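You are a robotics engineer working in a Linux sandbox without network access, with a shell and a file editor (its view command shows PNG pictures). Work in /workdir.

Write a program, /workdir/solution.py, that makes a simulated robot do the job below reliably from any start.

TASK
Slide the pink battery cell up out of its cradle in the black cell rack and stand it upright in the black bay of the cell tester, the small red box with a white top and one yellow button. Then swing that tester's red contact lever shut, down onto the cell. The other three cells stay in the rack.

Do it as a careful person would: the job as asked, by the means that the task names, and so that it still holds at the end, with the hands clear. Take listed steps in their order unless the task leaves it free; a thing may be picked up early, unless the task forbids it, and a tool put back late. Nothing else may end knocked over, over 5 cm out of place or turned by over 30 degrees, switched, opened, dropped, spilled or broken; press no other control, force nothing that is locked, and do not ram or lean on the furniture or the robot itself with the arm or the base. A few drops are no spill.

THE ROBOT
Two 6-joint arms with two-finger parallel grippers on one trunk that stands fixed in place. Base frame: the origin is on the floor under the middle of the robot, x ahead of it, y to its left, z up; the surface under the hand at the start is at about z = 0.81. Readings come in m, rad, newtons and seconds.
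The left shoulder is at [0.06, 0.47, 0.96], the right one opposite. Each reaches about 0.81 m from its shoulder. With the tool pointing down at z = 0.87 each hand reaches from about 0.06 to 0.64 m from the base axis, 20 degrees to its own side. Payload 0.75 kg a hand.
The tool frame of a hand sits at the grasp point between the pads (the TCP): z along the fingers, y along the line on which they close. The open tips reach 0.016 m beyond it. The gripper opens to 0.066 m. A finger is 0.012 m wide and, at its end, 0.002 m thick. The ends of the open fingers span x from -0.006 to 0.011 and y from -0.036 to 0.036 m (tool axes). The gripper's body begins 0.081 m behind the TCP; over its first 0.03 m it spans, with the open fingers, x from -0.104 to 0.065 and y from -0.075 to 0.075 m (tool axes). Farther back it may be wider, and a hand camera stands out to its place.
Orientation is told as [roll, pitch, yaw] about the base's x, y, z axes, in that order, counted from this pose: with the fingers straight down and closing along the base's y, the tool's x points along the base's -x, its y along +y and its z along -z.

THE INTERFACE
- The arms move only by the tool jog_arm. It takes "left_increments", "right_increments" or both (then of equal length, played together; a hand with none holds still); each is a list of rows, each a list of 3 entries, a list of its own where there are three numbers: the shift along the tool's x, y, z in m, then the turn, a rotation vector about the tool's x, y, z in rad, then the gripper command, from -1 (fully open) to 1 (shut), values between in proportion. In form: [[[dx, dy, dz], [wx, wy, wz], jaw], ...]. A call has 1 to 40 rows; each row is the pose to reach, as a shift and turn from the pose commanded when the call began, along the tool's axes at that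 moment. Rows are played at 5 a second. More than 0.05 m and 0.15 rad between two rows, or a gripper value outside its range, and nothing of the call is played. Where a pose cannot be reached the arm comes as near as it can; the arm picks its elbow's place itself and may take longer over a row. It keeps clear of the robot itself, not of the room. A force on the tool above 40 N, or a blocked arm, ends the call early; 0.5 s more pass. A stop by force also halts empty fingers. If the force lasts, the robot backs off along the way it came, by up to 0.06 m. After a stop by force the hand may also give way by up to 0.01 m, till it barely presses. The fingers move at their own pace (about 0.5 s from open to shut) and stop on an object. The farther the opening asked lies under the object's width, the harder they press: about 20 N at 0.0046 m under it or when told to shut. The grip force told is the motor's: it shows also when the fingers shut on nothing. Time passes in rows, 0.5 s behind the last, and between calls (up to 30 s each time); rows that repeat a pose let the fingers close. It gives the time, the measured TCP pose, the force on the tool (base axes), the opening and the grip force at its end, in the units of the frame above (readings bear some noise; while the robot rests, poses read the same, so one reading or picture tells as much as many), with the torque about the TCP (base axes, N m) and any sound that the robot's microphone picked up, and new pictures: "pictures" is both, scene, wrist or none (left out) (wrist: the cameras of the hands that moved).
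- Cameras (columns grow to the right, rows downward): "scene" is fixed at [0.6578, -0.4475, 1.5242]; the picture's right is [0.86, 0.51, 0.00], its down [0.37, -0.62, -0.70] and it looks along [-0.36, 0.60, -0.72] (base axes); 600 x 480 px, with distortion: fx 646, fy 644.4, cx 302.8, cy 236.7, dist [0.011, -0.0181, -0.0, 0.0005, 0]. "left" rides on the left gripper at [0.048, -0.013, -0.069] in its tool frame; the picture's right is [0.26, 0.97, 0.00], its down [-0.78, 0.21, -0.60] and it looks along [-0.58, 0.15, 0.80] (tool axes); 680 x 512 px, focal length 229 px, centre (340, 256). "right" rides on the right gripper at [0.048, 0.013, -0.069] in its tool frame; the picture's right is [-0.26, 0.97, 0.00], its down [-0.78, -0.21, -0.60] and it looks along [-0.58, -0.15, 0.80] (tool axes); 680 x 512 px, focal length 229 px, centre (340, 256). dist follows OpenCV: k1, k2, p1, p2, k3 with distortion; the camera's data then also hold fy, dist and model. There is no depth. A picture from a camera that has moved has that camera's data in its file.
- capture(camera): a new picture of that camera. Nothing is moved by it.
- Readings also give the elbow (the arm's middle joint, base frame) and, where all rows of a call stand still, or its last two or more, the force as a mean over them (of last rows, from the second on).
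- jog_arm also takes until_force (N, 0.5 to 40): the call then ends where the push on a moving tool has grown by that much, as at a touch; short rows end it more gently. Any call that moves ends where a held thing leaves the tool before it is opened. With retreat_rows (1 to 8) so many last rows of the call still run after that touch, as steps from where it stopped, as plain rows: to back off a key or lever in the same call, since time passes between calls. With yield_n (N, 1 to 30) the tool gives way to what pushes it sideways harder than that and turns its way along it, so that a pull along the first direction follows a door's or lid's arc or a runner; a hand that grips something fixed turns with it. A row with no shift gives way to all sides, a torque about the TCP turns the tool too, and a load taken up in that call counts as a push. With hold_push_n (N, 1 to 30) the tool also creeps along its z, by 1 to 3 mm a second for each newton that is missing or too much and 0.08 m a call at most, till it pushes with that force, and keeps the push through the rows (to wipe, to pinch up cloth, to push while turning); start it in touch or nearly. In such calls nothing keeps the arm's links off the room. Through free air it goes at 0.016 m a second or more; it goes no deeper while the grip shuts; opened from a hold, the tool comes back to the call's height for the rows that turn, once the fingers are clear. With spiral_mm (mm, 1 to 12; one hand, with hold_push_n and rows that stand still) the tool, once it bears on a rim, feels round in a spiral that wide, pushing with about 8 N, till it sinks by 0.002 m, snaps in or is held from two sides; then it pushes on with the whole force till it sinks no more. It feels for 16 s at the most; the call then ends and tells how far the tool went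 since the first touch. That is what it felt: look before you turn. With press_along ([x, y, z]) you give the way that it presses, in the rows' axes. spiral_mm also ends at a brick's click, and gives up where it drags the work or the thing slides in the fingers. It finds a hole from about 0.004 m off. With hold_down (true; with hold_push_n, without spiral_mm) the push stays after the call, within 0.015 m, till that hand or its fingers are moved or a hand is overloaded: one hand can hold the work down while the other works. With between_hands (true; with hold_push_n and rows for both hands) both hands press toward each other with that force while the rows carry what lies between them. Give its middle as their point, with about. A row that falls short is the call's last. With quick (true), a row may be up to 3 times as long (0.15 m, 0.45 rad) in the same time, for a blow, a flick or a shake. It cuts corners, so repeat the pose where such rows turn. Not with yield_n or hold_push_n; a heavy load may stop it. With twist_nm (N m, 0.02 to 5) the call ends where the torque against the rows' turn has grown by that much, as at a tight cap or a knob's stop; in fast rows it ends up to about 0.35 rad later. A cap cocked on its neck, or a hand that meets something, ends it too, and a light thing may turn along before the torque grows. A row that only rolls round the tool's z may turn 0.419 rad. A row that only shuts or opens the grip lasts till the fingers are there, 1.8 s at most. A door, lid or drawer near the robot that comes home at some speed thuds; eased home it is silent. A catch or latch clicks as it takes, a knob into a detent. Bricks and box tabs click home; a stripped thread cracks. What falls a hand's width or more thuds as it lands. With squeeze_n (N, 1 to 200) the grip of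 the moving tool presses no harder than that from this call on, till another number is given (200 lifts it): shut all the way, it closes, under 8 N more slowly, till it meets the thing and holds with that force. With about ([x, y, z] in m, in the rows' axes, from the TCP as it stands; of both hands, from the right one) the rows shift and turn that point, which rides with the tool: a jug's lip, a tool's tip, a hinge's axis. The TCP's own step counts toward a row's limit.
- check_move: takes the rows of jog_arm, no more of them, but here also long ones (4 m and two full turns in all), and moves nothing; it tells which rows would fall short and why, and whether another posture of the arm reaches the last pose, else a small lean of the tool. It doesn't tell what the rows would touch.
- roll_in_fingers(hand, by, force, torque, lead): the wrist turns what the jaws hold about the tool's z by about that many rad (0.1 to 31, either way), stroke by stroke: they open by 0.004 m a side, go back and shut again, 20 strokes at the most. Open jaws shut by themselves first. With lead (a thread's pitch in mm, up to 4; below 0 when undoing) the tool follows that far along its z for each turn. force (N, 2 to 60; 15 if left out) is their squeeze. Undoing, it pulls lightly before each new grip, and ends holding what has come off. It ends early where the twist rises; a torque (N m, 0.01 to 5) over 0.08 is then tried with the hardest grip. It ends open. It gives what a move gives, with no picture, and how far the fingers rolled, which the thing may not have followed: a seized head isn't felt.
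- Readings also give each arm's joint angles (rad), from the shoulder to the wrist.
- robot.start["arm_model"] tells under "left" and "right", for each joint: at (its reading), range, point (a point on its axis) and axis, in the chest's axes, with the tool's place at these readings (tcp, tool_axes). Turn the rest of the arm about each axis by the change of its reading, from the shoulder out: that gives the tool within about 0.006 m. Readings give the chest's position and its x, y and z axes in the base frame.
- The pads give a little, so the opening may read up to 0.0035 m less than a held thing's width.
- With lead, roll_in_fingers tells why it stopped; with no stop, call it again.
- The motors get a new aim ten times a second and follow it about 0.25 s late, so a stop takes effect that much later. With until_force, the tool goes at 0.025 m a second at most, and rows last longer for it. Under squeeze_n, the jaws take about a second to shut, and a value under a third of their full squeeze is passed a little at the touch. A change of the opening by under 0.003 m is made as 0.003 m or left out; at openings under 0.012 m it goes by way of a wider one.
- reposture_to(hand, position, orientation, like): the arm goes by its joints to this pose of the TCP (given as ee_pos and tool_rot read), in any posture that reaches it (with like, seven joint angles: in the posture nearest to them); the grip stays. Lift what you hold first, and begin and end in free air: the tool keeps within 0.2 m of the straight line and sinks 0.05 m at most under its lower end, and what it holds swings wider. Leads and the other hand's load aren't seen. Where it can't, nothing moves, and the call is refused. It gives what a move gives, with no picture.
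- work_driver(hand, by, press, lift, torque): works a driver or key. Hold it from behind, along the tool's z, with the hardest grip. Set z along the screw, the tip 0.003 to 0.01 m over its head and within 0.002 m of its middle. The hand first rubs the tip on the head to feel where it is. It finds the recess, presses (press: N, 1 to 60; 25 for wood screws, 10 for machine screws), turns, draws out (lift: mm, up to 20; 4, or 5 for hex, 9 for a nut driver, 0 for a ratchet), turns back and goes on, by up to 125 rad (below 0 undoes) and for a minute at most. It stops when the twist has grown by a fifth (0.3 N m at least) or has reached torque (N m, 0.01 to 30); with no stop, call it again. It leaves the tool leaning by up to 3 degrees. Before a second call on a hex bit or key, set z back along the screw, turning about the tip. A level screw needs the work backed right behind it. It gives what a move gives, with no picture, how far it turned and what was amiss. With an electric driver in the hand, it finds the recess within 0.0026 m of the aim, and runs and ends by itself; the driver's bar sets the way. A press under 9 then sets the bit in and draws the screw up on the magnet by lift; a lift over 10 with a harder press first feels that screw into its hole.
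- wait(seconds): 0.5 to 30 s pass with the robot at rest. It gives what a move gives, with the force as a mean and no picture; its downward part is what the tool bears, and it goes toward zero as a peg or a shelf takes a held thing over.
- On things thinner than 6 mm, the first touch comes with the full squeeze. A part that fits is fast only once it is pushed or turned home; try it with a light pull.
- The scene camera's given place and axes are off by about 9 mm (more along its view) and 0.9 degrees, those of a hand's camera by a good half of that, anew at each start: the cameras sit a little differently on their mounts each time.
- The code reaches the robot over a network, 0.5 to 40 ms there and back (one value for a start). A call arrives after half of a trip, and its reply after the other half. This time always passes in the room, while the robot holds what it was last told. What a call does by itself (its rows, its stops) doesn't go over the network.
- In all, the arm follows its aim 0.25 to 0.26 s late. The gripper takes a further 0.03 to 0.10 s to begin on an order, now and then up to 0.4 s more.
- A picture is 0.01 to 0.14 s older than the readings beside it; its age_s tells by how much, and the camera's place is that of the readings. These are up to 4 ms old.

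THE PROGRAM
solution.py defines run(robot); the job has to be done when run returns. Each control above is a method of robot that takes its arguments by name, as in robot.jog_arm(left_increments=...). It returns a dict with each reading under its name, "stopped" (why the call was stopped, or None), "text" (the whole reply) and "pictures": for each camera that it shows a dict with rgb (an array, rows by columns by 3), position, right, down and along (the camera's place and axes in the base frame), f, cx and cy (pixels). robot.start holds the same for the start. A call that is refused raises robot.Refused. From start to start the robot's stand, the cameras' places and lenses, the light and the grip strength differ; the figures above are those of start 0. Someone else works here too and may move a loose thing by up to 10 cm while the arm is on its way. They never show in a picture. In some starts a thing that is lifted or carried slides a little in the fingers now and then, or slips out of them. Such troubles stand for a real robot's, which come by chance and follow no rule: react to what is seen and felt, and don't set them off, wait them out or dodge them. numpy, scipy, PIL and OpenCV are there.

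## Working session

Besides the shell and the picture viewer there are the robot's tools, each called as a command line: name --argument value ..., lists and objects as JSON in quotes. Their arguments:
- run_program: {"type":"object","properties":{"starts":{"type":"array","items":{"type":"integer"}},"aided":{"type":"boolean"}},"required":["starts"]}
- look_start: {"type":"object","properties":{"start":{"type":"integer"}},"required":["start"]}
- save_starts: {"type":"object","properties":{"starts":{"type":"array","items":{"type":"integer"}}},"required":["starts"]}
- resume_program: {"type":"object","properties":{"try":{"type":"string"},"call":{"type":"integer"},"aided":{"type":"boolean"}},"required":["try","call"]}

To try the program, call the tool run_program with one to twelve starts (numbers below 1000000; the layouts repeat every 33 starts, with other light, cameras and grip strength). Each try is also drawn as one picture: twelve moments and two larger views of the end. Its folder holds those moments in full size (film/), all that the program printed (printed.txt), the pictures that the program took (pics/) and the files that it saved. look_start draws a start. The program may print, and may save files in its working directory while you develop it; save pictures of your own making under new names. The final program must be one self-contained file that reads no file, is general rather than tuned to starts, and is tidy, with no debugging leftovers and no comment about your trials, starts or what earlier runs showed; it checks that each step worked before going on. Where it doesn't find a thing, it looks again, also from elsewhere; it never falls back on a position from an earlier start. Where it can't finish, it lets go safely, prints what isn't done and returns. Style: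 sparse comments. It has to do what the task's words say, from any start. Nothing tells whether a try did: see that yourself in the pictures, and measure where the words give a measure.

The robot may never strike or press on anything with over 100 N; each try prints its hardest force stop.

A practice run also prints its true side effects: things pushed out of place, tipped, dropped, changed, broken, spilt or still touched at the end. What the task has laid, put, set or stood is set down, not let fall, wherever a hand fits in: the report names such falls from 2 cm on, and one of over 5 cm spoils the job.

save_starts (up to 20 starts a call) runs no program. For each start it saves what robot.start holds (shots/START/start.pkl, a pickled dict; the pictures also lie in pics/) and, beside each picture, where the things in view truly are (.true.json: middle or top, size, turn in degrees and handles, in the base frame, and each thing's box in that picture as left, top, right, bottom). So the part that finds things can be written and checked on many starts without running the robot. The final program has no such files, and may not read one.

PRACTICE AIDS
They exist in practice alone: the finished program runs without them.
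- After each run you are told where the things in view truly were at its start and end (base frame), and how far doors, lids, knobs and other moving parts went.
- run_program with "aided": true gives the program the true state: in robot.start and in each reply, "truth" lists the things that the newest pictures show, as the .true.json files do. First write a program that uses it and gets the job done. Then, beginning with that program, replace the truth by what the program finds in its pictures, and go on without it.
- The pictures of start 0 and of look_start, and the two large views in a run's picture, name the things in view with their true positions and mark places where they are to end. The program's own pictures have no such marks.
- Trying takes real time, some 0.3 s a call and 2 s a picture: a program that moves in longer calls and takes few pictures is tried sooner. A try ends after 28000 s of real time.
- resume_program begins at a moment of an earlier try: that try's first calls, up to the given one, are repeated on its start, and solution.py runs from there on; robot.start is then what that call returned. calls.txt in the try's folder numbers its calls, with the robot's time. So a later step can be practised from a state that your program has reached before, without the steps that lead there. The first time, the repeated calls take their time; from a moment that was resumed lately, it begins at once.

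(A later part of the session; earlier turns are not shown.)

```bash
cd /workdir; cat > summ.py <<'E'
import pickle,json,glob,os,numpy as np
for i in sorted(int(os.path.basename(d)) for d in glob.glob('shots/*')):
    s=pickle.load(open(f'shots/{i}/start.pkl','rb'))
    T={}
    th=[]
    for c in ['scene','left','right']:
        f=f'shots/{i}/pics/000_{c}.true.json'
        if os.path.exists(f):
            for t in json.load(open(f))['things']:
                k=(t['name'],tuple(t.get('centre',t.get('top'))))
                if k not in T: T[k]=t
    print('==',i,'L',s['left_ee_pos'],s['left_tool_rot'],'R',s['right_ee_pos'],s['right_tool_rot'],'cam',s['pictures']['scene']['position'],s['pictures']['scene']['along'], s['chest position'])
    for k,t in T.items():
        n=t['name']
        if n in('cell tester','cell rack','cell tester bay','battery cell'):
            print('   ',n,k[1],t.get('yaw'),t.get('size'),end=';')
        elif 'lever' in n: print('   lever',t['pivot'],t['axis'],t['now'],t['handles'],end=';')
    print()
    print('    others:',[(t['name'],k[1]) for k,t in T.items() if 'cell' not in t['name'] and 'size' in t])
E
python3 summ.py
```

```text
== 0 L [0.28, 0.0775, 1.09] [0.011, 0.005, 0.0] R [0.3524, -0.2252, 1.0517] [-0.005, 0.011, 0.002] cam [ 0.6578 -0.4475  1.5242] [-0.3556  0.5985 -0.7179] [-0.0, 0.0001, 0.9597]
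    battery cell (0.522, 0.08, 0.849) -90.0 [0.018, 0.018, 0.064];    cell tester bay (0.535, -0.072, 0.841) -90.0 [0.02, 0.02];   lever [0.535, -0.044, 0.909] [-1.0, 0.0, 0.0] 95.0 [[0.535, -0.039, 0.946]];    cell tester (0.57, -0.1, 0.862) -90.0 [0.12, 0.14, 0.104];    battery cell (0.522, 0.034, 0.849) -90.0 [0.018, 0.018, 0.064];    battery cell (0.522, 0.126, 0.849) -90.0 [0.018, 0.018, 0.064];    cell rack (0.55, 0.08, 0.823) -90.0 [0.14, 0.1, 0.027];    battery cell (0.578, 0.126, 0.849) -90.0 [0.018, 0.018, 0.064];
    others: [('clamp meter', (0.526, -0.367, 0.827))]
== 1 L [0.3194, 0.1542, 1.0508] [0.01, 0.007, 0.002] R [0.2808, -0.0734, 1.0776] [-0.014, 0.005, 0.0] cam [0.5757 0.5259 1.4638] [-0.2191 -0.6786 -0.7011] [0.0, 0.0001, 0.9601]
    battery cell (0.522, 0.18, 0.849) -90.0 [0.018, 0.018, 0.064];    cell tester bay (0.535, 0.028, 0.841) -90.0 [0.02, 0.02];   lever [0.535, 0.056, 0.909] [-1.0, 0.0, 0.0] 95.0 [[0.535, 0.061, 0.946]];    battery cell (0.522, 0.134, 0.849) -90.0 [0.018, 0.018, 0.064];    battery cell (0.522, 0.226, 0.849) -90.0 [0.018, 0.018, 0.064];    cell rack (0.55, 0.18, 0.823) -90.0 [0.14, 0.1, 0.027];    battery cell (0.578, 0.226, 0.849) -90.0 [0.018, 0.018, 0.064];    cell tester (0.57, 0.0, 0.862) -90.0 [0.12, 0.14, 0.104];
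    others: [('clamp meter', (0.526, -0.267, 0.827))]
== 2 L [0.3224, 0.147, 1.0513] [0.009, 0.007, 0.0] R [0.2768, -0.0868, 1.0498] [-0.014, 0.007, 0.002] cam [ 0.6151 -0.5067  1.3544] [-0.3264  0.7867 -0.524 ] [-0.0001, -0.0001, 0.96]
    battery cell (0.522, 0.13, 0.849) -90.0 [0.018, 0.018, 0.064];    cell tester bay (0.535, -0.022, 0.841) -90.0 [0.02, 0.02];   lever [0.535, 0.006, 0.909] [-1.0, 0.0, 0.0] 95.0 [[0.535, 0.011, 0.946]];    battery cell (0.522, 0.176, 0.849) -90.0 [0.018, 0.018, 0.064];    battery cell (0.522, 0.084, 0.849) -90.0 [0.018, 0.018, 0.064];    cell rack (0.55, 0.13, 0.823) -90.0 [0.14, 0.1, 0.027];    battery cell (0.578, 0.176, 0.849) -90.0 [0.018, 0.018, 0.064];    cell tester (0.57, -0.05, 0.862) -90.0 [0.12, 0.14, 0.104];
    others: [('clamp meter', (0.526, -0.317, 0.827))]
== 3 L [0.3217, 0.1483, 1.0518] [0.009, 0.007, 0.0] R [0.2675, -0.1112, 1.0992] [-0.01, 0.003, 0.0] cam [0.6968 0.2887 1.5711] [-0.4146 -0.414  -0.8104] [-0.0, 0.0, 0.9601]
    battery cell (0.522, 0.08, 0.849) -90.0 [0.018, 0.018, 0.064];    cell tester bay (0.535, -0.072, 0.841) -90.0 [0.02, 0.02];   lever [0.535, -0.044, 0.909] [-1.0, 0.0, 0.0] 95.0 [[0.535, -0.039, 0.946]];    battery cell (0.522, 0.126, 0.849) -90.0 [0.018, 0.018, 0.064];    battery cell (0.522, 0.034, 0.849) -90.0 [0.018, 0.018, 0.064];    battery cell (0.578, 0.126, 0.849) -90.0 [0.018, 0.018, 0.064];    cell rack (0.55, 0.08, 0.823) -90.0 [0.14, 0.1, 0.027];    cell tester (0.57, -0.1, 0.862) -90.0 [0.12, 0.14, 0.104];
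    others: [('clamp meter', (0.526, -0.367, 0.827))]
== 4 L [0.3487, 0.2316, 1.0516] [0.009, 0.009, 0.0] R [0.2844, -0.0569, 1.0845] [-0.014, 0.007, 0.002] cam [ 0.5992 -0.3187  1.5134] [-0.2997  0.5824 -0.7556] [0.0001, 0.0002, 0.96]
    battery cell (0.522, 0.18, 0.849) -90.0 [0.018, 0.018, 0.064];    cell tester bay (0.535, 0.028, 0.841) -90.0 [0.02, 0.02];   lever [0.535, 0.056, 0.909] [-1.0, 0.0, 0.0] 95.0 [[0.535, 0.061, 0.946]];    battery cell (0.522, 0.226, 0.849) -90.0 [0.018, 0.018, 0.064];    battery cell (0.522, 0.134, 0.849) -90.0 [0.018, 0.018, 0.064];    battery cell (0.578, 0.226, 0.849) -90.0 [0.018, 0.018, 0.064];    cell rack (0.55, 0.18, 0.823) -90.0 [0.14, 0.1, 0.027];    cell tester (0.57, 0.0, 0.862) -90.0 [0.12, 0.14, 0.104];
    others: [('clamp meter', (0.526, -0.267, 0.827))]
== 5 L [0.3211, 0.1497, 1.0509] [0.01, 0.007, -0.002] R [0.3301, -0.1284, 1.0511] [-0.01, 0.007, 0.0] cam [ 0.6905 -0.3097  1.5303] [-0.413   0.4999 -0.7613] [-0.0, 0.0, 0.9599]
    battery cell (0.522, 0.13, 0.849) -90.0 [0.018, 0.018, 0.064];    cell tester bay (0.535, -0.022, 0.841) -90.0 [0.02, 0.02];   lever [0.535, 0.006, 0.909] [-1.0, 0.0, 0.0] 95.0 [[0.535, 0.011, 0.946]];    battery cell (0.522, 0.176, 0.849) -90.0 [0.018, 0.018, 0.064];    battery cell (0.522, 0.084, 0.849) -90.0 [0.018, 0.018, 0.064];    cell rack (0.55, 0.13, 0.823) -90.0 [0.14, 0.1, 0.027];    battery cell (0.578, 0.176, 0.849) -90.0 [0.018, 0.018, 0.064];    cell tester (0.57, -0.05, 0.862) -90.0 [0.12, 0.14, 0.104];
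    others: [('clamp meter', (0.526, -0.317, 0.827))]
== 6 L [0.2821, 0.0701, 1.0894] [0.012, 0.005, 0.0] R [0.2675, -0.112, 1.0994] [-0.007, 0.005, 0.0] cam [0.632  0.3108 1.5551] [-0.3238 -0.4772 -0.817 ] [0.0001, -0.0001, 0.9599]
    battery cell (0.522, 0.08, 0.849) -90.0 [0.018, 0.018, 0.064];    cell tester bay (0.535, -0.072, 0.841) -90.0 [0.02, 0.02];   lever [0.535, -0.044, 0.909] [-1.0, 0.0, 0.0] 95.0 [[0.535, -0.039, 0.946]];    battery cell (0.522, 0.034, 0.849) -90.0 [0.018, 0.018, 0.064];    battery cell (0.522, 0.126, 0.849) -90.0 [0.018, 0.018, 0.064];    cell rack (0.55, 0.08, 0.823) -90.0 [0.14, 0.1, 0.027];    battery cell (0.578, 0.126, 0.849) -90.0 [0.018, 0.018, 0.064];    cell tester (0.57, -0.1, 0.862) -90.0 [0.12, 0.14, 0.104];
    others: [('clamp meter', (0.526, -0.367, 0.827))]
== 7 L [0.2955, 0.1964, 1.1206] [0.011, 0.007, 0.0] R [0.3334, -0.1182, 1.0508] [-0.012, 0.009, 0.002] cam [ 0.6882 -0.3021  1.5361] [-0.4061  0.5275 -0.7462] [-0.0001, -0.0001, 0.96]
    battery cell (0.522, 0.18, 0.849) -90.0 [0.018, 0.018, 0.064];    cell tester bay (0.535, 0.028, 0.841) -90.0 [0.02, 0.02];   lever [0.535, 0.056, 0.909] [-1.0, 0.0, 0.0] 95.0 [[0.535, 0.061, 0.946]];    cell tester (0.57, 0.0, 0.862) -90.0 [0.12, 0.14, 0.104];    battery cell (0.522, 0.226, 0.849) -90.0 [0.018, 0.018, 0.064];    battery cell (0.522, 0.134, 0.849) -90.0 [0.018, 0.018, 0.064];    battery cell (0.578, 0.226, 0.849) -90.0 [0.018, 0.018, 0.064];    cell rack (0.55, 0.18, 0.823) -90.0 [0.14, 0.1, 0.027];
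    others: [('clamp meter', (0.526, -0.267, 0.827))]
== 8 L [0.2696, 0.1074, 1.103] [0.012, 0.009, -0.002] R [0.2647, -0.1192, 1.1031] [-0.012, 0.007, 0.0] cam [ 0.496  -0.5535  1.3588] [-0.1677  0.8456 -0.5068] [0.0001, -0.0001, 0.9602]
    battery cell (0.522, 0.13, 0.849) -90.0 [0.018, 0.018, 0.064];    cell tester bay (0.535, -0.022, 0.841) -90.0 [0.02, 0.02];   lever [0.535, 0.006, 0.909] [-1.0, 0.0, 0.0] 95.0 [[0.535, 0.011, 0.946]];    battery cell (0.522, 0.084, 0.849) -90.0 [0.018, 0.018, 0.064];    battery cell (0.522, 0.176, 0.849) -90.0 [0.018, 0.018, 0.064];    cell rack (0.55, 0.13, 0.823) -90.0 [0.14, 0.1, 0.027];    battery cell (0.578, 0.176, 0.849) -90.0 [0.018, 0.018, 0.064];    cell tester (0.57, -0.05, 0.862) -90.0 [0.12, 0.14, 0.104];
    others: [('clamp meter', (0.526, -0.317, 0.827))]
== 9 L [0.2805, 0.0754, 1.0742] [0.014, 0.007, 0.0] R [0.3115, -0.1685, 1.0858] [-0.009, 0.007, 0.002] cam [0.4952 0.3788 1.5317] [-0.1305 -0.5879 -0.7983] [0.0001, 0.0002, 0.9601]
    battery cell (0.522, 0.08, 0.849) -90.0 [0.018, 0.018, 0.064];    cell tester bay (0.535, -0.072, 0.841) -90.0 [0.02, 0.02];   lever [0.535, -0.044, 0.909] [-1.0, 0.0, 0.0] 95.0 [[0.535, -0.039, 0.946]];    battery cell (0.522, 0.034, 0.849) -90.0 [0.018, 0.018, 0.064];    battery cell (0.522, 0.126, 0.849) -90.0 [0.018, 0.018, 0.064];    cell tester (0.57, -0.1, 0.862) -90.0 [0.12, 0.14, 0.104];    cell rack (0.55, 0.08, 0.823) -90.0 [0.14, 0.1, 0.027];    battery cell (0.578, 0.126, 0.849) -90.0 [0.018, 0.018, 0.064];
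    others: [('clamp meter', (0.526, -0.367, 0.827))]
== 10 L [0.3485, 0.2308, 1.0758] [0.007, 0.009, 0.0] R [0.2807, -0.0709, 1.0505] [-0.012, 0.005, 0.0] cam [ 0.5515 -0.4313  1.4192] [-0.24    0.7549 -0.6103] [-0.0002, -0.0001, 0.9599]
    battery cell (0.522, 0.18, 0.849) -90.0 [0.018, 0.018, 0.064];    cell tester bay (0.535, 0.028, 0.841) -90.0 [0.02, 0.02];   lever [0.535, 0.056, 0.909] [-1.0, 0.0, 0.0] 95.0 [[0.535, 0.061, 0.946]];    battery cell (0.522, 0.226, 0.849) -90.0 [0.018, 0.018, 0.064];    battery cell (0.522, 0.134, 0.849) -90.0 [0.018, 0.018, 0.064];    battery cell (0.578, 0.226, 0.849) -90.0 [0.018, 0.018, 0.064];    cell rack (0.55, 0.18, 0.823) -90.0 [0.14, 0.1, 0.027];    cell tester (0.57, 0.0, 0.862) -90.0 [0.12, 0.14, 0.104];
    others: [('clamp meter', (0.526, -0.267, 0.827))]
== 11 L [0.3202, 0.7246, 1.0383] [-0.023, 0.026, 0.0] R [0.3371, -0.1083, 1.051] [-0.012, 0.005, 0.002] cam [0.0371 1.1449 1.8168] [ 0.2587 -0.696  -0.6698] [0.0001, 0.0001, 0.9601]
    battery cell (0.522, 0.13, 0.849) -90.0 [0.018, 0.018, 0.064];    cell tester bay (0.535, -0.022, 0.841) -90.0 [0.02, 0.02];   lever [0.535, 0.006, 0.909] [-1.0, 0.0, 0.0] 95.0 [[0.535, 0.011, 0.946]];    cell tester (0.57, -0.05, 0.862) -90.0 [0.12, 0.14, 0.104];    battery cell (0.522, 0.084, 0.849) -90.0 [0.018, 0.018, 0.064];    battery cell (0.522, 0.176, 0.849) -90.0 [0.018, 0.018, 0.064];    cell rack (0.55, 0.13, 0.823) -90.0 [0.14, 0.1, 0.027];    battery cell (0.578, 0.176, 0.849) -90.0 [0.018, 0.018, 0.064];
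    others: [('clamp meter', (0.526, -0.317, 0.827))]
== 12 L [0.3365, 0.1119, 1.0506] [0.01, 0.007, 0.0] R [0.2665, -0.1152, 1.0886] [-0.01, 0.005, 0.0] cam [0.7656 0.6553 1.7136] [-0.3498 -0.6288 -0.6945] [-0.0, 0.0003, 0.96]
    battery cell (0.522, 0.08, 0.849) -90.0 [0.018, 0.018, 0.064];    cell tester bay (0.535, -0.072, 0.841) -90.0 [0.02, 0.02];   lever [0.535, -0.044, 0.909] [-1.0, 0.0, 0.0] 95.0 [[0.535, -0.039, 0.946]];    battery cell (0.522, 0.126, 0.849) -90.0 [0.018, 0.018, 0.064];    battery cell (0.522, 0.034, 0.849) -90.0 [0.018, 0.018, 0.064];    battery cell (0.578, 0.126, 0.849) -90.0 [0.018, 0.018, 0.064];    cell rack (0.55, 0.08, 0.823) -90.0 [0.14, 0.1, 0.027];    cell tester (0.57, -0.1, 0.862) -90.0 [0.12, 0.14, 0.104];
    others: [('clamp meter', (0.526, -0.367, 0.827))]
== 13 L [0.2918, 0.2015, 1.1126] [0.011, 0.009, -0.002] R [0.3336, -0.1188, 1.0502] [-0.01, 0.009, 0.004] cam [0.3272 0.5595 1.4436] [ 0.1588 -0.7495 -0.6427] [0.0, -0.0002, 0.9601]
    battery cell (0.522, 0.18, 0.849) -90.0 [0.018, 0.018, 0.064];    cell tester bay (0.535, 0.028, 0.841) -90.0 [0.02, 0.02];   lever [0.535, 0.056, 0.909] [-1.0, 0.0, 0.0] 95.0 [[0.535, 0.061, 0.946]];    cell tester (0.57, 0.0, 0.862) -90.0 [0.12, 0.14, 0.104];    battery cell (0.522, 0.226, 0.849) -90.0 [0.018, 0.018, 0.064];    battery cell (0.522, 0.134, 0.849) -90.0 [0.018, 0.018, 0.064];    battery cell (0.578, 0.226, 0.849) -90.0 [0.018, 0.018, 0.064];    cell rack (0.55, 0.18, 0.823) -90.0 [0.14, 0.1, 0.027];
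    others: [('clamp meter', (0.526, -0.267, 0.827))]
== 14 L [0.3207, 0.7247, 1.0414] [-0.026, 0.026, 0.0] R [0.2634, -0.1221, 1.084] [-0.011, 0.003, 0.0] cam [ 0.4987 -0.4664  1.4584] [-0.174   0.7344 -0.6561] [0.0001, -0.0, 0.9601]
    battery cell (0.522, 0.13, 0.849) -90.0 [0.018, 0.018, 0.064];    cell tester bay (0.535, -0.022, 0.841) -90.0 [0.02, 0.02];   lever [0.535, 0.006, 0.909] [-1.0, 0.0, 0.0] 95.0 [[0.535, 0.011, 0.946]];    battery cell (0.522, 0.084, 0.849) -90.0 [0.018, 0.018, 0.064];    cell tester (0.57, -0.05, 0.862) -90.0 [0.12, 0.14, 0.104];
    others: [('clamp meter', (0.526, -0.317, 0.827))]
== 15 L [0.3278, 0.1348, 1.0516] [0.01, 0.007, 0.0] R [0.3814, -0.2409, 1.0513] [-0.007, 0.011, 0.0] cam [ 0.375  -0.6446  1.3482] [ 0.0571  0.8862 -0.4597] [-0.0002, 0.0001, 0.9598]
    battery cell (0.522, 0.08, 0.849) -90.0 [0.018, 0.018, 0.064];    cell tester bay (0.535, -0.072, 0.841) -90.0 [0.02, 0.02];   lever [0.535, -0.044, 0.909] [-1.0, 0.0, 0.0] 95.0 [[0.535, -0.039, 0.946]];    battery cell (0.522, 0.126, 0.849) -90.0 [0.018, 0.018, 0.064];    battery cell (0.522, 0.034, 0.849) -90.0 [0.018, 0.018, 0.064];    battery cell (0.578, 0.126, 0.849) -90.0 [0.018, 0.018, 0.064];    cell tester (0.57, -0.1, 0.862) -90.0 [0.12, 0.14, 0.104];    cell rack (0.55, 0.08, 0.823) -90.0 [0.14, 0.1, 0.027];
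    others: [('clamp meter', (0.526, -0.367, 0.827))]
== 16 L [0.2958, 0.7489, 1.0645] [-0.024, 0.024, 0.001] R [0.3357, -0.1133, 1.0509] [-0.01, 0.007, 0.0] cam [ 0.5083 -0.2312  1.7085] [-0.187   0.5584 -0.8082] [0.0001, 0.0001, 0.9599]
    battery cell (0.522, 0.18, 0.849) -90.0 [0.018, 0.018, 0.064];    cell tester bay (0.535, 0.028, 0.841) -90.0 [0.02, 0.02];   lever [0.535, 0.056, 0.909] [-1.0, 0.0, 0.0] 95.0 [[0.535, 0.061, 0.946]];    cell tester (0.57, 0.0, 0.862) -90.0 [0.12, 0.14, 0.104];    battery cell (0.522, 0.134, 0.849) -90.0 [0.018, 0.018, 0.064];    cell rack (0.55, 0.18, 0.823) -90.0 [0.14, 0.1, 0.027];    battery cell (0.522, 0.226, 0.849) -90.0 [0.018, 0.018, 0.064];
    others: [('clamp meter', (0.526, -0.267, 0.827))]
== 17 L [0.3328, 0.1209, 1.0505] [0.012, 0.01, -0.002] R [0.3201, -0.1514, 1.0517] [-0.009, 0.009, 0.0] cam [ 0.3247 -0.5377  1.4321] [ 0.1366  0.8163 -0.5612] [-0.0, 0.0, 0.9601]
    battery cell (0.522, 0.13, 0.849) -90.0 [0.018, 0.018, 0.064];    cell tester bay (0.535, -0.022, 0.841) -90.0 [0.02, 0.02];   lever [0.535, 0.006, 0.909] [-1.0, 0.0, 0.0] 95.0 [[0.535, 0.011, 0.946]];    battery cell (0.522, 0.084, 0.849) -90.0 [0.018, 0.018, 0.064];    battery cell (0.522, 0.176, 0.849) -90.0 [0.018, 0.018, 0.064];    cell rack (0.55, 0.13, 0.823) -90.0 [0.14, 0.1, 0.027];    battery cell (0.578, 0.176, 0.849) -90.0 [0.018, 0.018, 0.064];    cell tester (0.57, -0.05, 0.862) -90.0 [0.12, 0.14, 0.104];
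    others: [('clamp meter', (0.526, -0.317, 0.827))]
== 18 L [0.3625, 0.2091, 1.0517] [0.007, 0.008, 0.0] R [0.3241, -0.1432, 1.0509] [-0.01, 0.005, -0.002] cam [0.4954 0.4661 1.5171] [-0.1075 -0.6421 -0.7591] [0.0, -0.0, 0.96]
    battery cell (0.522, 0.13, 0.849) -90.0 [0.018, 0.018, 0.064];    cell tester bay (0.535, -0.022, 0.841) -90.0 [0.02, 0.02];   lever [0.535, 0.006, 0.909] [-1.0, 0.0, 0.0] 95.0 [[0.535, 0.011, 0.946]];    battery cell (0.522, 0.176, 0.849) -90.0 [0.018, 0.018, 0.064];    battery cell (0.522, 0.084, 0.849) -90.0 [0.018, 0.018, 0.064];    battery cell (0.578, 0.176, 0.849) -90.0 [0.018, 0.018, 0.064];    cell rack (0.55, 0.13, 0.823) -90.0 [0.14, 0.1, 0.027];    cell tester (0.57, -0.05, 0.862) -90.0 [0.12, 0.14, 0.104];
    others: [('clamp meter', (0.526, -0.317, 0.827))]
== 19 L [0.3258, 0.138, 1.0514] [0.009, 0.007, 0.0] R [0.3312, -0.1253, 1.0512] [-0.011, 0.007, 0.0] cam [0.525  0.4469 1.5093] [-0.186  -0.6134 -0.7676] [0.0001, -0.0, 0.9601]
    battery cell (0.522, 0.13, 0.849) -90.0 [0.018, 0.018, 0.064];    cell tester bay (0.535, -0.022, 0.841) -90.0 [0.02, 0.02];   lever [0.535, 0.006, 0.909] [-1.0, 0.0, 0.0] 95.0 [[0.535, 0.011, 0.946]];    battery cell (0.522, 0.176, 0.849) -90.0 [0.018, 0.018, 0.064];    battery cell (0.522, 0.084, 0.849) -90.0 [0.018, 0.018, 0.064];    cell rack (0.55, 0.13, 0.823) -90.0 [0.14, 0.1, 0.027];    battery cell (0.578, 0.176, 0.849) -90.0 [0.018, 0.018, 0.064];    cell tester (0.57, -0.05, 0.862) -90.0 [0.12, 0.14, 0.104];
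    others: [('clamp meter', (0.526, -0.317, 0.827))]
== 20 L [0.3186, 0.1541, 1.0512] [0.01, 0.007, -0.002] R [0.3247, -0.1409, 1.0509] [-0.011, 0.011, 0.002] cam [ 0.5372 -0.4932  1.4431] [-0.1873  0.761  -0.6211] [-0.0001, -0.0002, 0.96]
    battery cell (0.522, 0.13, 0.849) -90.0 [0.018, 0.018, 0.064];    cell tester bay (0.535, -0.022, 0.841) -90.0 [0.02, 0.02];   lever [0.535, 0.006, 0.909] [-1.0, 0.0, 0.0] 95.0 [[0.535, 0.011, 0.946]];    battery cell (0.522, 0.176, 0.849) -90.0 [0.018, 0.018, 0.064];    battery cell (0.522, 0.084, 0.849) -90.0 [0.018, 0.018, 0.064];    cell rack (0.55, 0.13, 0.823) -90.0 [0.14, 0.1, 0.027];    battery cell (0.578, 0.176, 0.849) -90.0 [0.018, 0.018, 0.064];    cell tester (0.57, -0.05, 0.862) -90.0 [0.12, 0.14, 0.104];
    others: [('clamp meter', (0.526, -0.317, 0.827))]
== 21 L [0.3205, 0.7245, 1.0387] [-0.026, 0.026, 0.0] R [0.321, -0.1489, 1.0514] [-0.01, 0.009, 0.002] cam [ 0.4485 -0.3585  1.6214] [-0.0661  0.6663 -0.7428] [-0.0, 0.0001, 0.9601]
    battery cell (0.522, 0.13, 0.849) -90.0 [0.018, 0.018, 0.064];    cell tester bay (0.535, -0.022, 0.841) -90.0 [0.02, 0.02];   lever [0.535, 0.006, 0.909] [-1.0, 0.0, 0.0] 95.0 [[0.535, 0.011, 0.946]];    cell tester (0.57, -0.05, 0.862) -90.0 [0.12, 0.14, 0.104];    battery cell (0.522, 0.084, 0.849) -90.0 [0.018, 0.018, 0.064];    cell rack (0.55, 0.13, 0.823) -90.0 [0.14, 0.1, 0.027];    battery cell (0.522, 0.176, 0.849) -90.0 [0.018, 0.018, 0.064];
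    others: [('clamp meter', (0.526, -0.317, 0.827))]
== 22 L [0.3331, 0.1206, 1.0505] [0.01, 0.009, 0.0] R [0.3279, -0.1343, 1.0509] [-0.01, 0.007, -0.002] cam [ 0.304  -0.529   1.4072] [ 0.1703  0.8247 -0.5393] [-0.0, -0.0, 0.9599]
    battery cell (0.522, 0.13, 0.849) -90.0 [0.018, 0.018, 0.064];    cell tester bay (0.535, -0.022, 0.841) -90.0 [0.02, 0.02];   lever [0.535, 0.006, 0.909] [-1.0, 0.0, 0.0] 95.0 [[0.535, 0.011, 0.946]];    battery cell (0.522, 0.084, 0.849) -90.0 [0.018, 0.018, 0.064];    battery cell (0.522, 0.176, 0.849) -90.0 [0.018, 0.018, 0.064];    cell rack (0.55, 0.13, 0.823) -90.0 [0.14, 0.1, 0.027];    battery cell (0.578, 0.176, 0.849) -90.0 [0.018, 0.018, 0.064];    cell tester (0.57, -0.05, 0.862) -90.0 [0.12, 0.14, 0.104];
    others: [('clamp meter', (0.526, -0.317, 0.827))]
== 23 L [0.3309, 0.1264, 1.0513] [0.007, 0.009, 0.0] R [0.3275, -0.1344, 1.0517] [-0.007, 0.009, 0.002] cam [ 0.6788 -0.3584  1.518 ] [-0.3915  0.5557 -0.7334] [0.0001, -0.0001, 0.9599]
    battery cell (0.522, 0.13, 0.849) -90.0 [0.018, 0.018, 0.064];    cell tester bay (0.535, -0.022, 0.841) -90.0 [0.02, 0.02];   lever [0.535, 0.006, 0.909] [-1.0, 0.0, 0.0] 95.0 [[0.535, 0.011, 0.946]];    battery cell (0.522, 0.084, 0.849) -90.0 [0.018, 0.018, 0.064];    battery cell (0.522, 0.176, 0.849) -90.0 [0.018, 0.018, 0.064];    cell rack (0.55, 0.13, 0.823) -90.0 [0.14, 0.1, 0.027];    battery cell (0.578, 0.176, 0.849) -90.0 [0.018, 0.018, 0.064];    cell tester (0.57, -0.05, 0.862) -90.0 [0.12, 0.14, 0.104];
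    others: [('clamp meter', (0.526, -0.317, 0.827))]
== 24 L [0.3168, 0.1595, 1.0515] [0.01, 0.007, 0.0] R [0.2665, -0.1151, 1.0981] [-0.009, 0.007, 0.0] cam [0.5948 0.5033 1.4375] [-0.266  -0.6987 -0.6641] [-0.0, 0.0001, 0.9602]
    battery cell (0.522, 0.13, 0.849) -90.0 [0.018, 0.018, 0.064];    cell tester bay (0.535, -0.022, 0.841) -90.0 [0.02, 0.02];   lever [0.535, 0.006, 0.909] [-1.0, 0.0, 0.0] 95.0 [[0.535, 0.011, 0.946]];    battery cell (0.522, 0.176, 0.849) -90.0 [0.018, 0.018, 0.064];    battery cell (0.522, 0.084, 0.849) -90.0 [0.018, 0.018, 0.064];    battery cell (0.578, 0.176, 0.849) -90.0 [0.018, 0.018, 0.064];    cell rack (0.55, 0.13, 0.823) -90.0 [0.14, 0.1, 0.027];    cell tester (0.57, -0.05, 0.862) -90.0 [0.12, 0.14, 0.104];
    others: [('clamp meter', (0.526, -0.317, 0.827))]
== 25 L [0.3205, 0.7247, 1.0401] [-0.023, 0.026, 0.002] R [0.2721, -0.1001, 1.1074] [-0.009, 0.005, 0.0] cam [0.1566 0.8338 1.6817] [ 0.2351 -0.7575 -0.609 ] [-0.0001, 0.0, 0.96]
    battery cell (0.522, 0.13, 0.849) -90.0 [0.018, 0.018, 0.064];    cell tester bay (0.535, -0.022, 0.841) -90.0 [0.02, 0.02];   lever [0.535, 0.006, 0.909] [-1.0, 0.0, 0.0] 95.0 [[0.535, 0.011, 0.946]];    battery cell (0.522, 0.084, 0.849) -90.0 [0.018, 0.018, 0.064];    cell tester (0.57, -0.05, 0.862) -90.0 [0.12, 0.14, 0.104];
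    others: [('clamp meter', (0.526, -0.317, 0.827))]
== 26 L [0.3195, 0.1537, 1.051] [0.011, 0.007, -0.002] R [0.3247, -0.1415, 1.0519] [-0.007, 0.005, 0.0] cam [ 0.7405 -0.6402  1.7332] [-0.3218  0.6391 -0.6985] [0.0, -0.0001, 0.96]
    battery cell (0.522, 0.13, 0.849) -90.0 [0.018, 0.018, 0.064];    cell tester bay (0.535, -0.022, 0.841) -90.0 [0.02, 0.02];   lever [0.535, 0.006, 0.909] [-1.0, 0.0, 0.0] 95.0 [[0.535, 0.011, 0.946]];    battery cell (0.522, 0.176, 0.849) -90.0 [0.018, 0.018, 0.064];    battery cell (0.522, 0.084, 0.849) -90.0 [0.018, 0.018, 0.064];    cell rack (0.55, 0.13, 0.823) -90.0 [0.14, 0.1, 0.027];    battery cell (0.578, 0.176, 0.849) -90.0 [0.018, 0.018, 0.064];    cell tester (0.57, -0.05, 0.862) -90.0 [0.12, 0.14, 0.104];
    others: [('clamp meter', (0.526, -0.317, 0.827))]
== 27 L [0.3336, 0.1183, 1.0508] [0.009, 0.01, 0.0] R [0.3274, -0.1339, 1.0504] [-0.012, 0.009, 0.002] cam [ 0.6101 -0.5505  1.3369] [-0.2954  0.8268 -0.4787] [0.0001, 0.0001, 0.96]
    battery cell (0.522, 0.13, 0.849) -90.0 [0.018, 0.018, 0.064];    cell tester bay (0.535, -0.022, 0.841) -90.0 [0.02, 0.02];   lever [0.535, 0.006, 0.909] [-1.0, 0.0, 0.0] 95.0 [[0.535, 0.011, 0.946]];    battery cell (0.522, 0.084, 0.849) -90.0 [0.018, 0.018, 0.064];    battery cell (0.522, 0.176, 0.849) -90.0 [0.018, 0.018, 0.064];    cell rack (0.55, 0.13, 0.823) -90.0 [0.14, 0.1, 0.027];    battery cell (0.578, 0.176, 0.849) -90.0 [0.018, 0.018, 0.064];    cell tester (0.57, -0.05, 0.862) -90.0 [0.12, 0.14, 0.104];
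    others: [('clamp meter', (0.526, -0.317, 0.827))]
== 28 L [0.3312, 0.1264, 1.0508] [0.01, 0.009, -0.002] R [0.33, -0.1287, 1.0508] [-0.012, 0.009, 0.0] cam [0.5077 0.4129 1.541 ] [-0.1593 -0.5629 -0.811 ] [0.0, 0.0, 0.96]
    battery cell (0.522, 0.13, 0.849) -90.0 [0.018, 0.018, 0.064];    cell tester bay (0.535, -0.022, 0.841) -90.0 [0.02, 0.02];   lever [0.535, 0.006, 0.909] [-1.0, 0.0, 0.0] 95.0 [[0.535, 0.011, 0.946]];    battery cell (0.522, 0.084, 0.849) -90.0 [0.018, 0.018, 0.064];    battery cell (0.522, 0.176, 0.849) -90.0 [0.018, 0.018, 0.064];    cell rack (0.55, 0.13, 0.823) -90.0 [0.14, 0.1, 0.027];    battery cell (0.578, 0.176, 0.849) -90.0 [0.018, 0.018, 0.064];    cell tester (0.57, -0.05, 0.862) -90.0 [0.12, 0.14, 0.104];
    others: [('clamp meter', (0.526, -0.317, 0.827))]
== 29 L [0.32, 0.1514, 1.0512] [0.009, 0.009, -0.002] R [0.3363, -0.1107, 1.0505] [-0.014, 0.005, 0.002] cam [0.455  0.4559 1.5177] [-0.0493 -0.643  -0.7643] [-0.0002, -0.0, 0.9598]
    battery cell (0.522, 0.13, 0.849) -90.0 [0.018, 0.018, 0.064];    cell tester bay (0.535, -0.022, 0.841) -90.0 [0.02, 0.02];   lever [0.535, 0.006, 0.909] [-1.0, 0.0, 0.0] 95.0 [[0.535, 0.011, 0.946]];    battery cell (0.522, 0.176, 0.849) -90.0 [0.018, 0.018, 0.064];    battery cell (0.522, 0.084, 0.849) -90.0 [0.018, 0.018, 0.064];    battery cell (0.578, 0.176, 0.849) -90.0 [0.018, 0.018, 0.064];    cell rack (0.55, 0.13, 0.823) -90.0 [0.14, 0.1, 0.027];    cell tester (0.57, -0.05, 0.862) -90.0 [0.12, 0.14, 0.104];
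    others: [('clamp meter', (0.526, -0.317, 0.827))]
== 30 L [0.321, 0.7253, 1.0653] [-0.024, 0.028, 0.002] R [0.2699, -0.1071, 1.0745] [-0.011, 0.005, 0.001] cam [0.1078 0.7642 1.7054] [ 0.2986 -0.5119 -0.8055] [-0.0, -0.0, 0.96]
    battery cell (0.522, 0.13, 0.849) -90.0 [0.018, 0.018, 0.064];    cell tester bay (0.535, -0.022, 0.841) -90.0 [0.02, 0.02];   lever [0.535, 0.006, 0.909] [-1.0, 0.0, 0.0] 95.0 [[0.535, 0.011, 0.946]];    battery cell (0.522, 0.084, 0.849) -90.0 [0.018, 0.018, 0.064];    cell tester (0.57, -0.05, 0.862) -90.0 [0.12, 0.14, 0.104];    battery cell (0.522, 0.176, 0.849) -90.0 [0.018, 0.018, 0.064];    cell rack (0.55, 0.13, 0.823) -90.0 [0.14, 0.1, 0.027];
    others: [('clamp meter', (0.526, -0.317, 0.827))]
== 31 L [0.321, 0.7248, 1.0821] [-0.025, 0.026, 0.0] R [0.3366, -0.109, 1.0509] [-0.01, 0.007, 0.002] cam [0.2728 1.0196 1.5048] [ 0.1236 -0.8894 -0.4401] [0.0002, -0.0, 0.9601]
    battery cell (0.522, 0.13, 0.849) -90.0 [0.018, 0.018, 0.064];    cell tester bay (0.535, -0.022, 0.841) -90.0 [0.02, 0.02];   lever [0.535, 0.006, 0.909] [-1.0, 0.0, 0.0] 95.0 [[0.535, 0.011, 0.946]];    cell tester (0.57, -0.05, 0.862) -90.0 [0.12, 0.14, 0.104];    battery cell (0.522, 0.084, 0.849) -90.0 [0.018, 0.018, 0.064];    battery cell (0.522, 0.176, 0.849) -90.0 [0.018, 0.018, 0.064];    cell rack (0.55, 0.13, 0.823) -90.0 [0.14, 0.1, 0.027];    battery cell (0.578, 0.176, 0.849) -90.0 [0.018, 0.018, 0.064];
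    others: [('clamp meter', (0.526, -0.317, 0.827))]
== 32 L [0.3186, 0.1547, 1.0511] [0.01, 0.007, 0.0] R [0.2719, -0.1022, 1.104] [-0.014, 0.007, 0.0] cam [0.7183 0.2525 1.559 ] [-0.4182 -0.3813 -0.8244] [-0.0001, -0.0001, 0.96]
    battery cell (0.522, 0.13, 0.849) -90.0 [0.018, 0.018, 0.064];    cell tester bay (0.535, -0.022, 0.841) -90.0 [0.02, 0.02];   lever [0.535, 0.006, 0.909] [-1.0, 0.0, 0.0] 95.0 [[0.535, 0.011, 0.946]];    battery cell (0.522, 0.176, 0.849) -90.0 [0.018, 0.018, 0.064];    battery cell (0.522, 0.084, 0.849) -90.0 [0.018, 0.018, 0.064];    cell rack (0.55, 0.13, 0.823) -90.0 [0.14, 0.1, 0.027];    battery cell (0.578, 0.176, 0.849) -90.0 [0.018, 0.018, 0.064];    cell tester (0.57, -0.05, 0.862) -90.0 [0.12, 0.14, 0.104];
    others: [('clamp meter', (0.526, -0.317, 0.827))]
```

```bash
cd /workdir; cat > mont.py <<'E'
import pickle,json,numpy as np,cv2
from PIL import Image
ims=[]
for i in range(33):
    s=pickle.load(open(f'shots/{i}/start.pkl','rb'))
    ims.append(s['pictures']['scene']['rgb'])
for k in range(3):
    a=ims[k*12:k*12+12]
    while len(a)<12:a.append(np.zeros_like(ims[0]))
    M=np.vstack([np.hstack(a[r*4:r*4+4]) for r in range(3)])
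    Image.fromarray(M).resize((2000,1200)).save(f'/tmp/m{k}.png')
s=pickle.load(open(f'shots/0/start.pkl','rb'))
Image.fromarray(s['pictures']['scene']['rgb'][260:480,290:520]).resize((1150,1100),Image.BICUBIC).save('/tmp/z.png')
E
python3 mont.py
```

```text
(no output)
```

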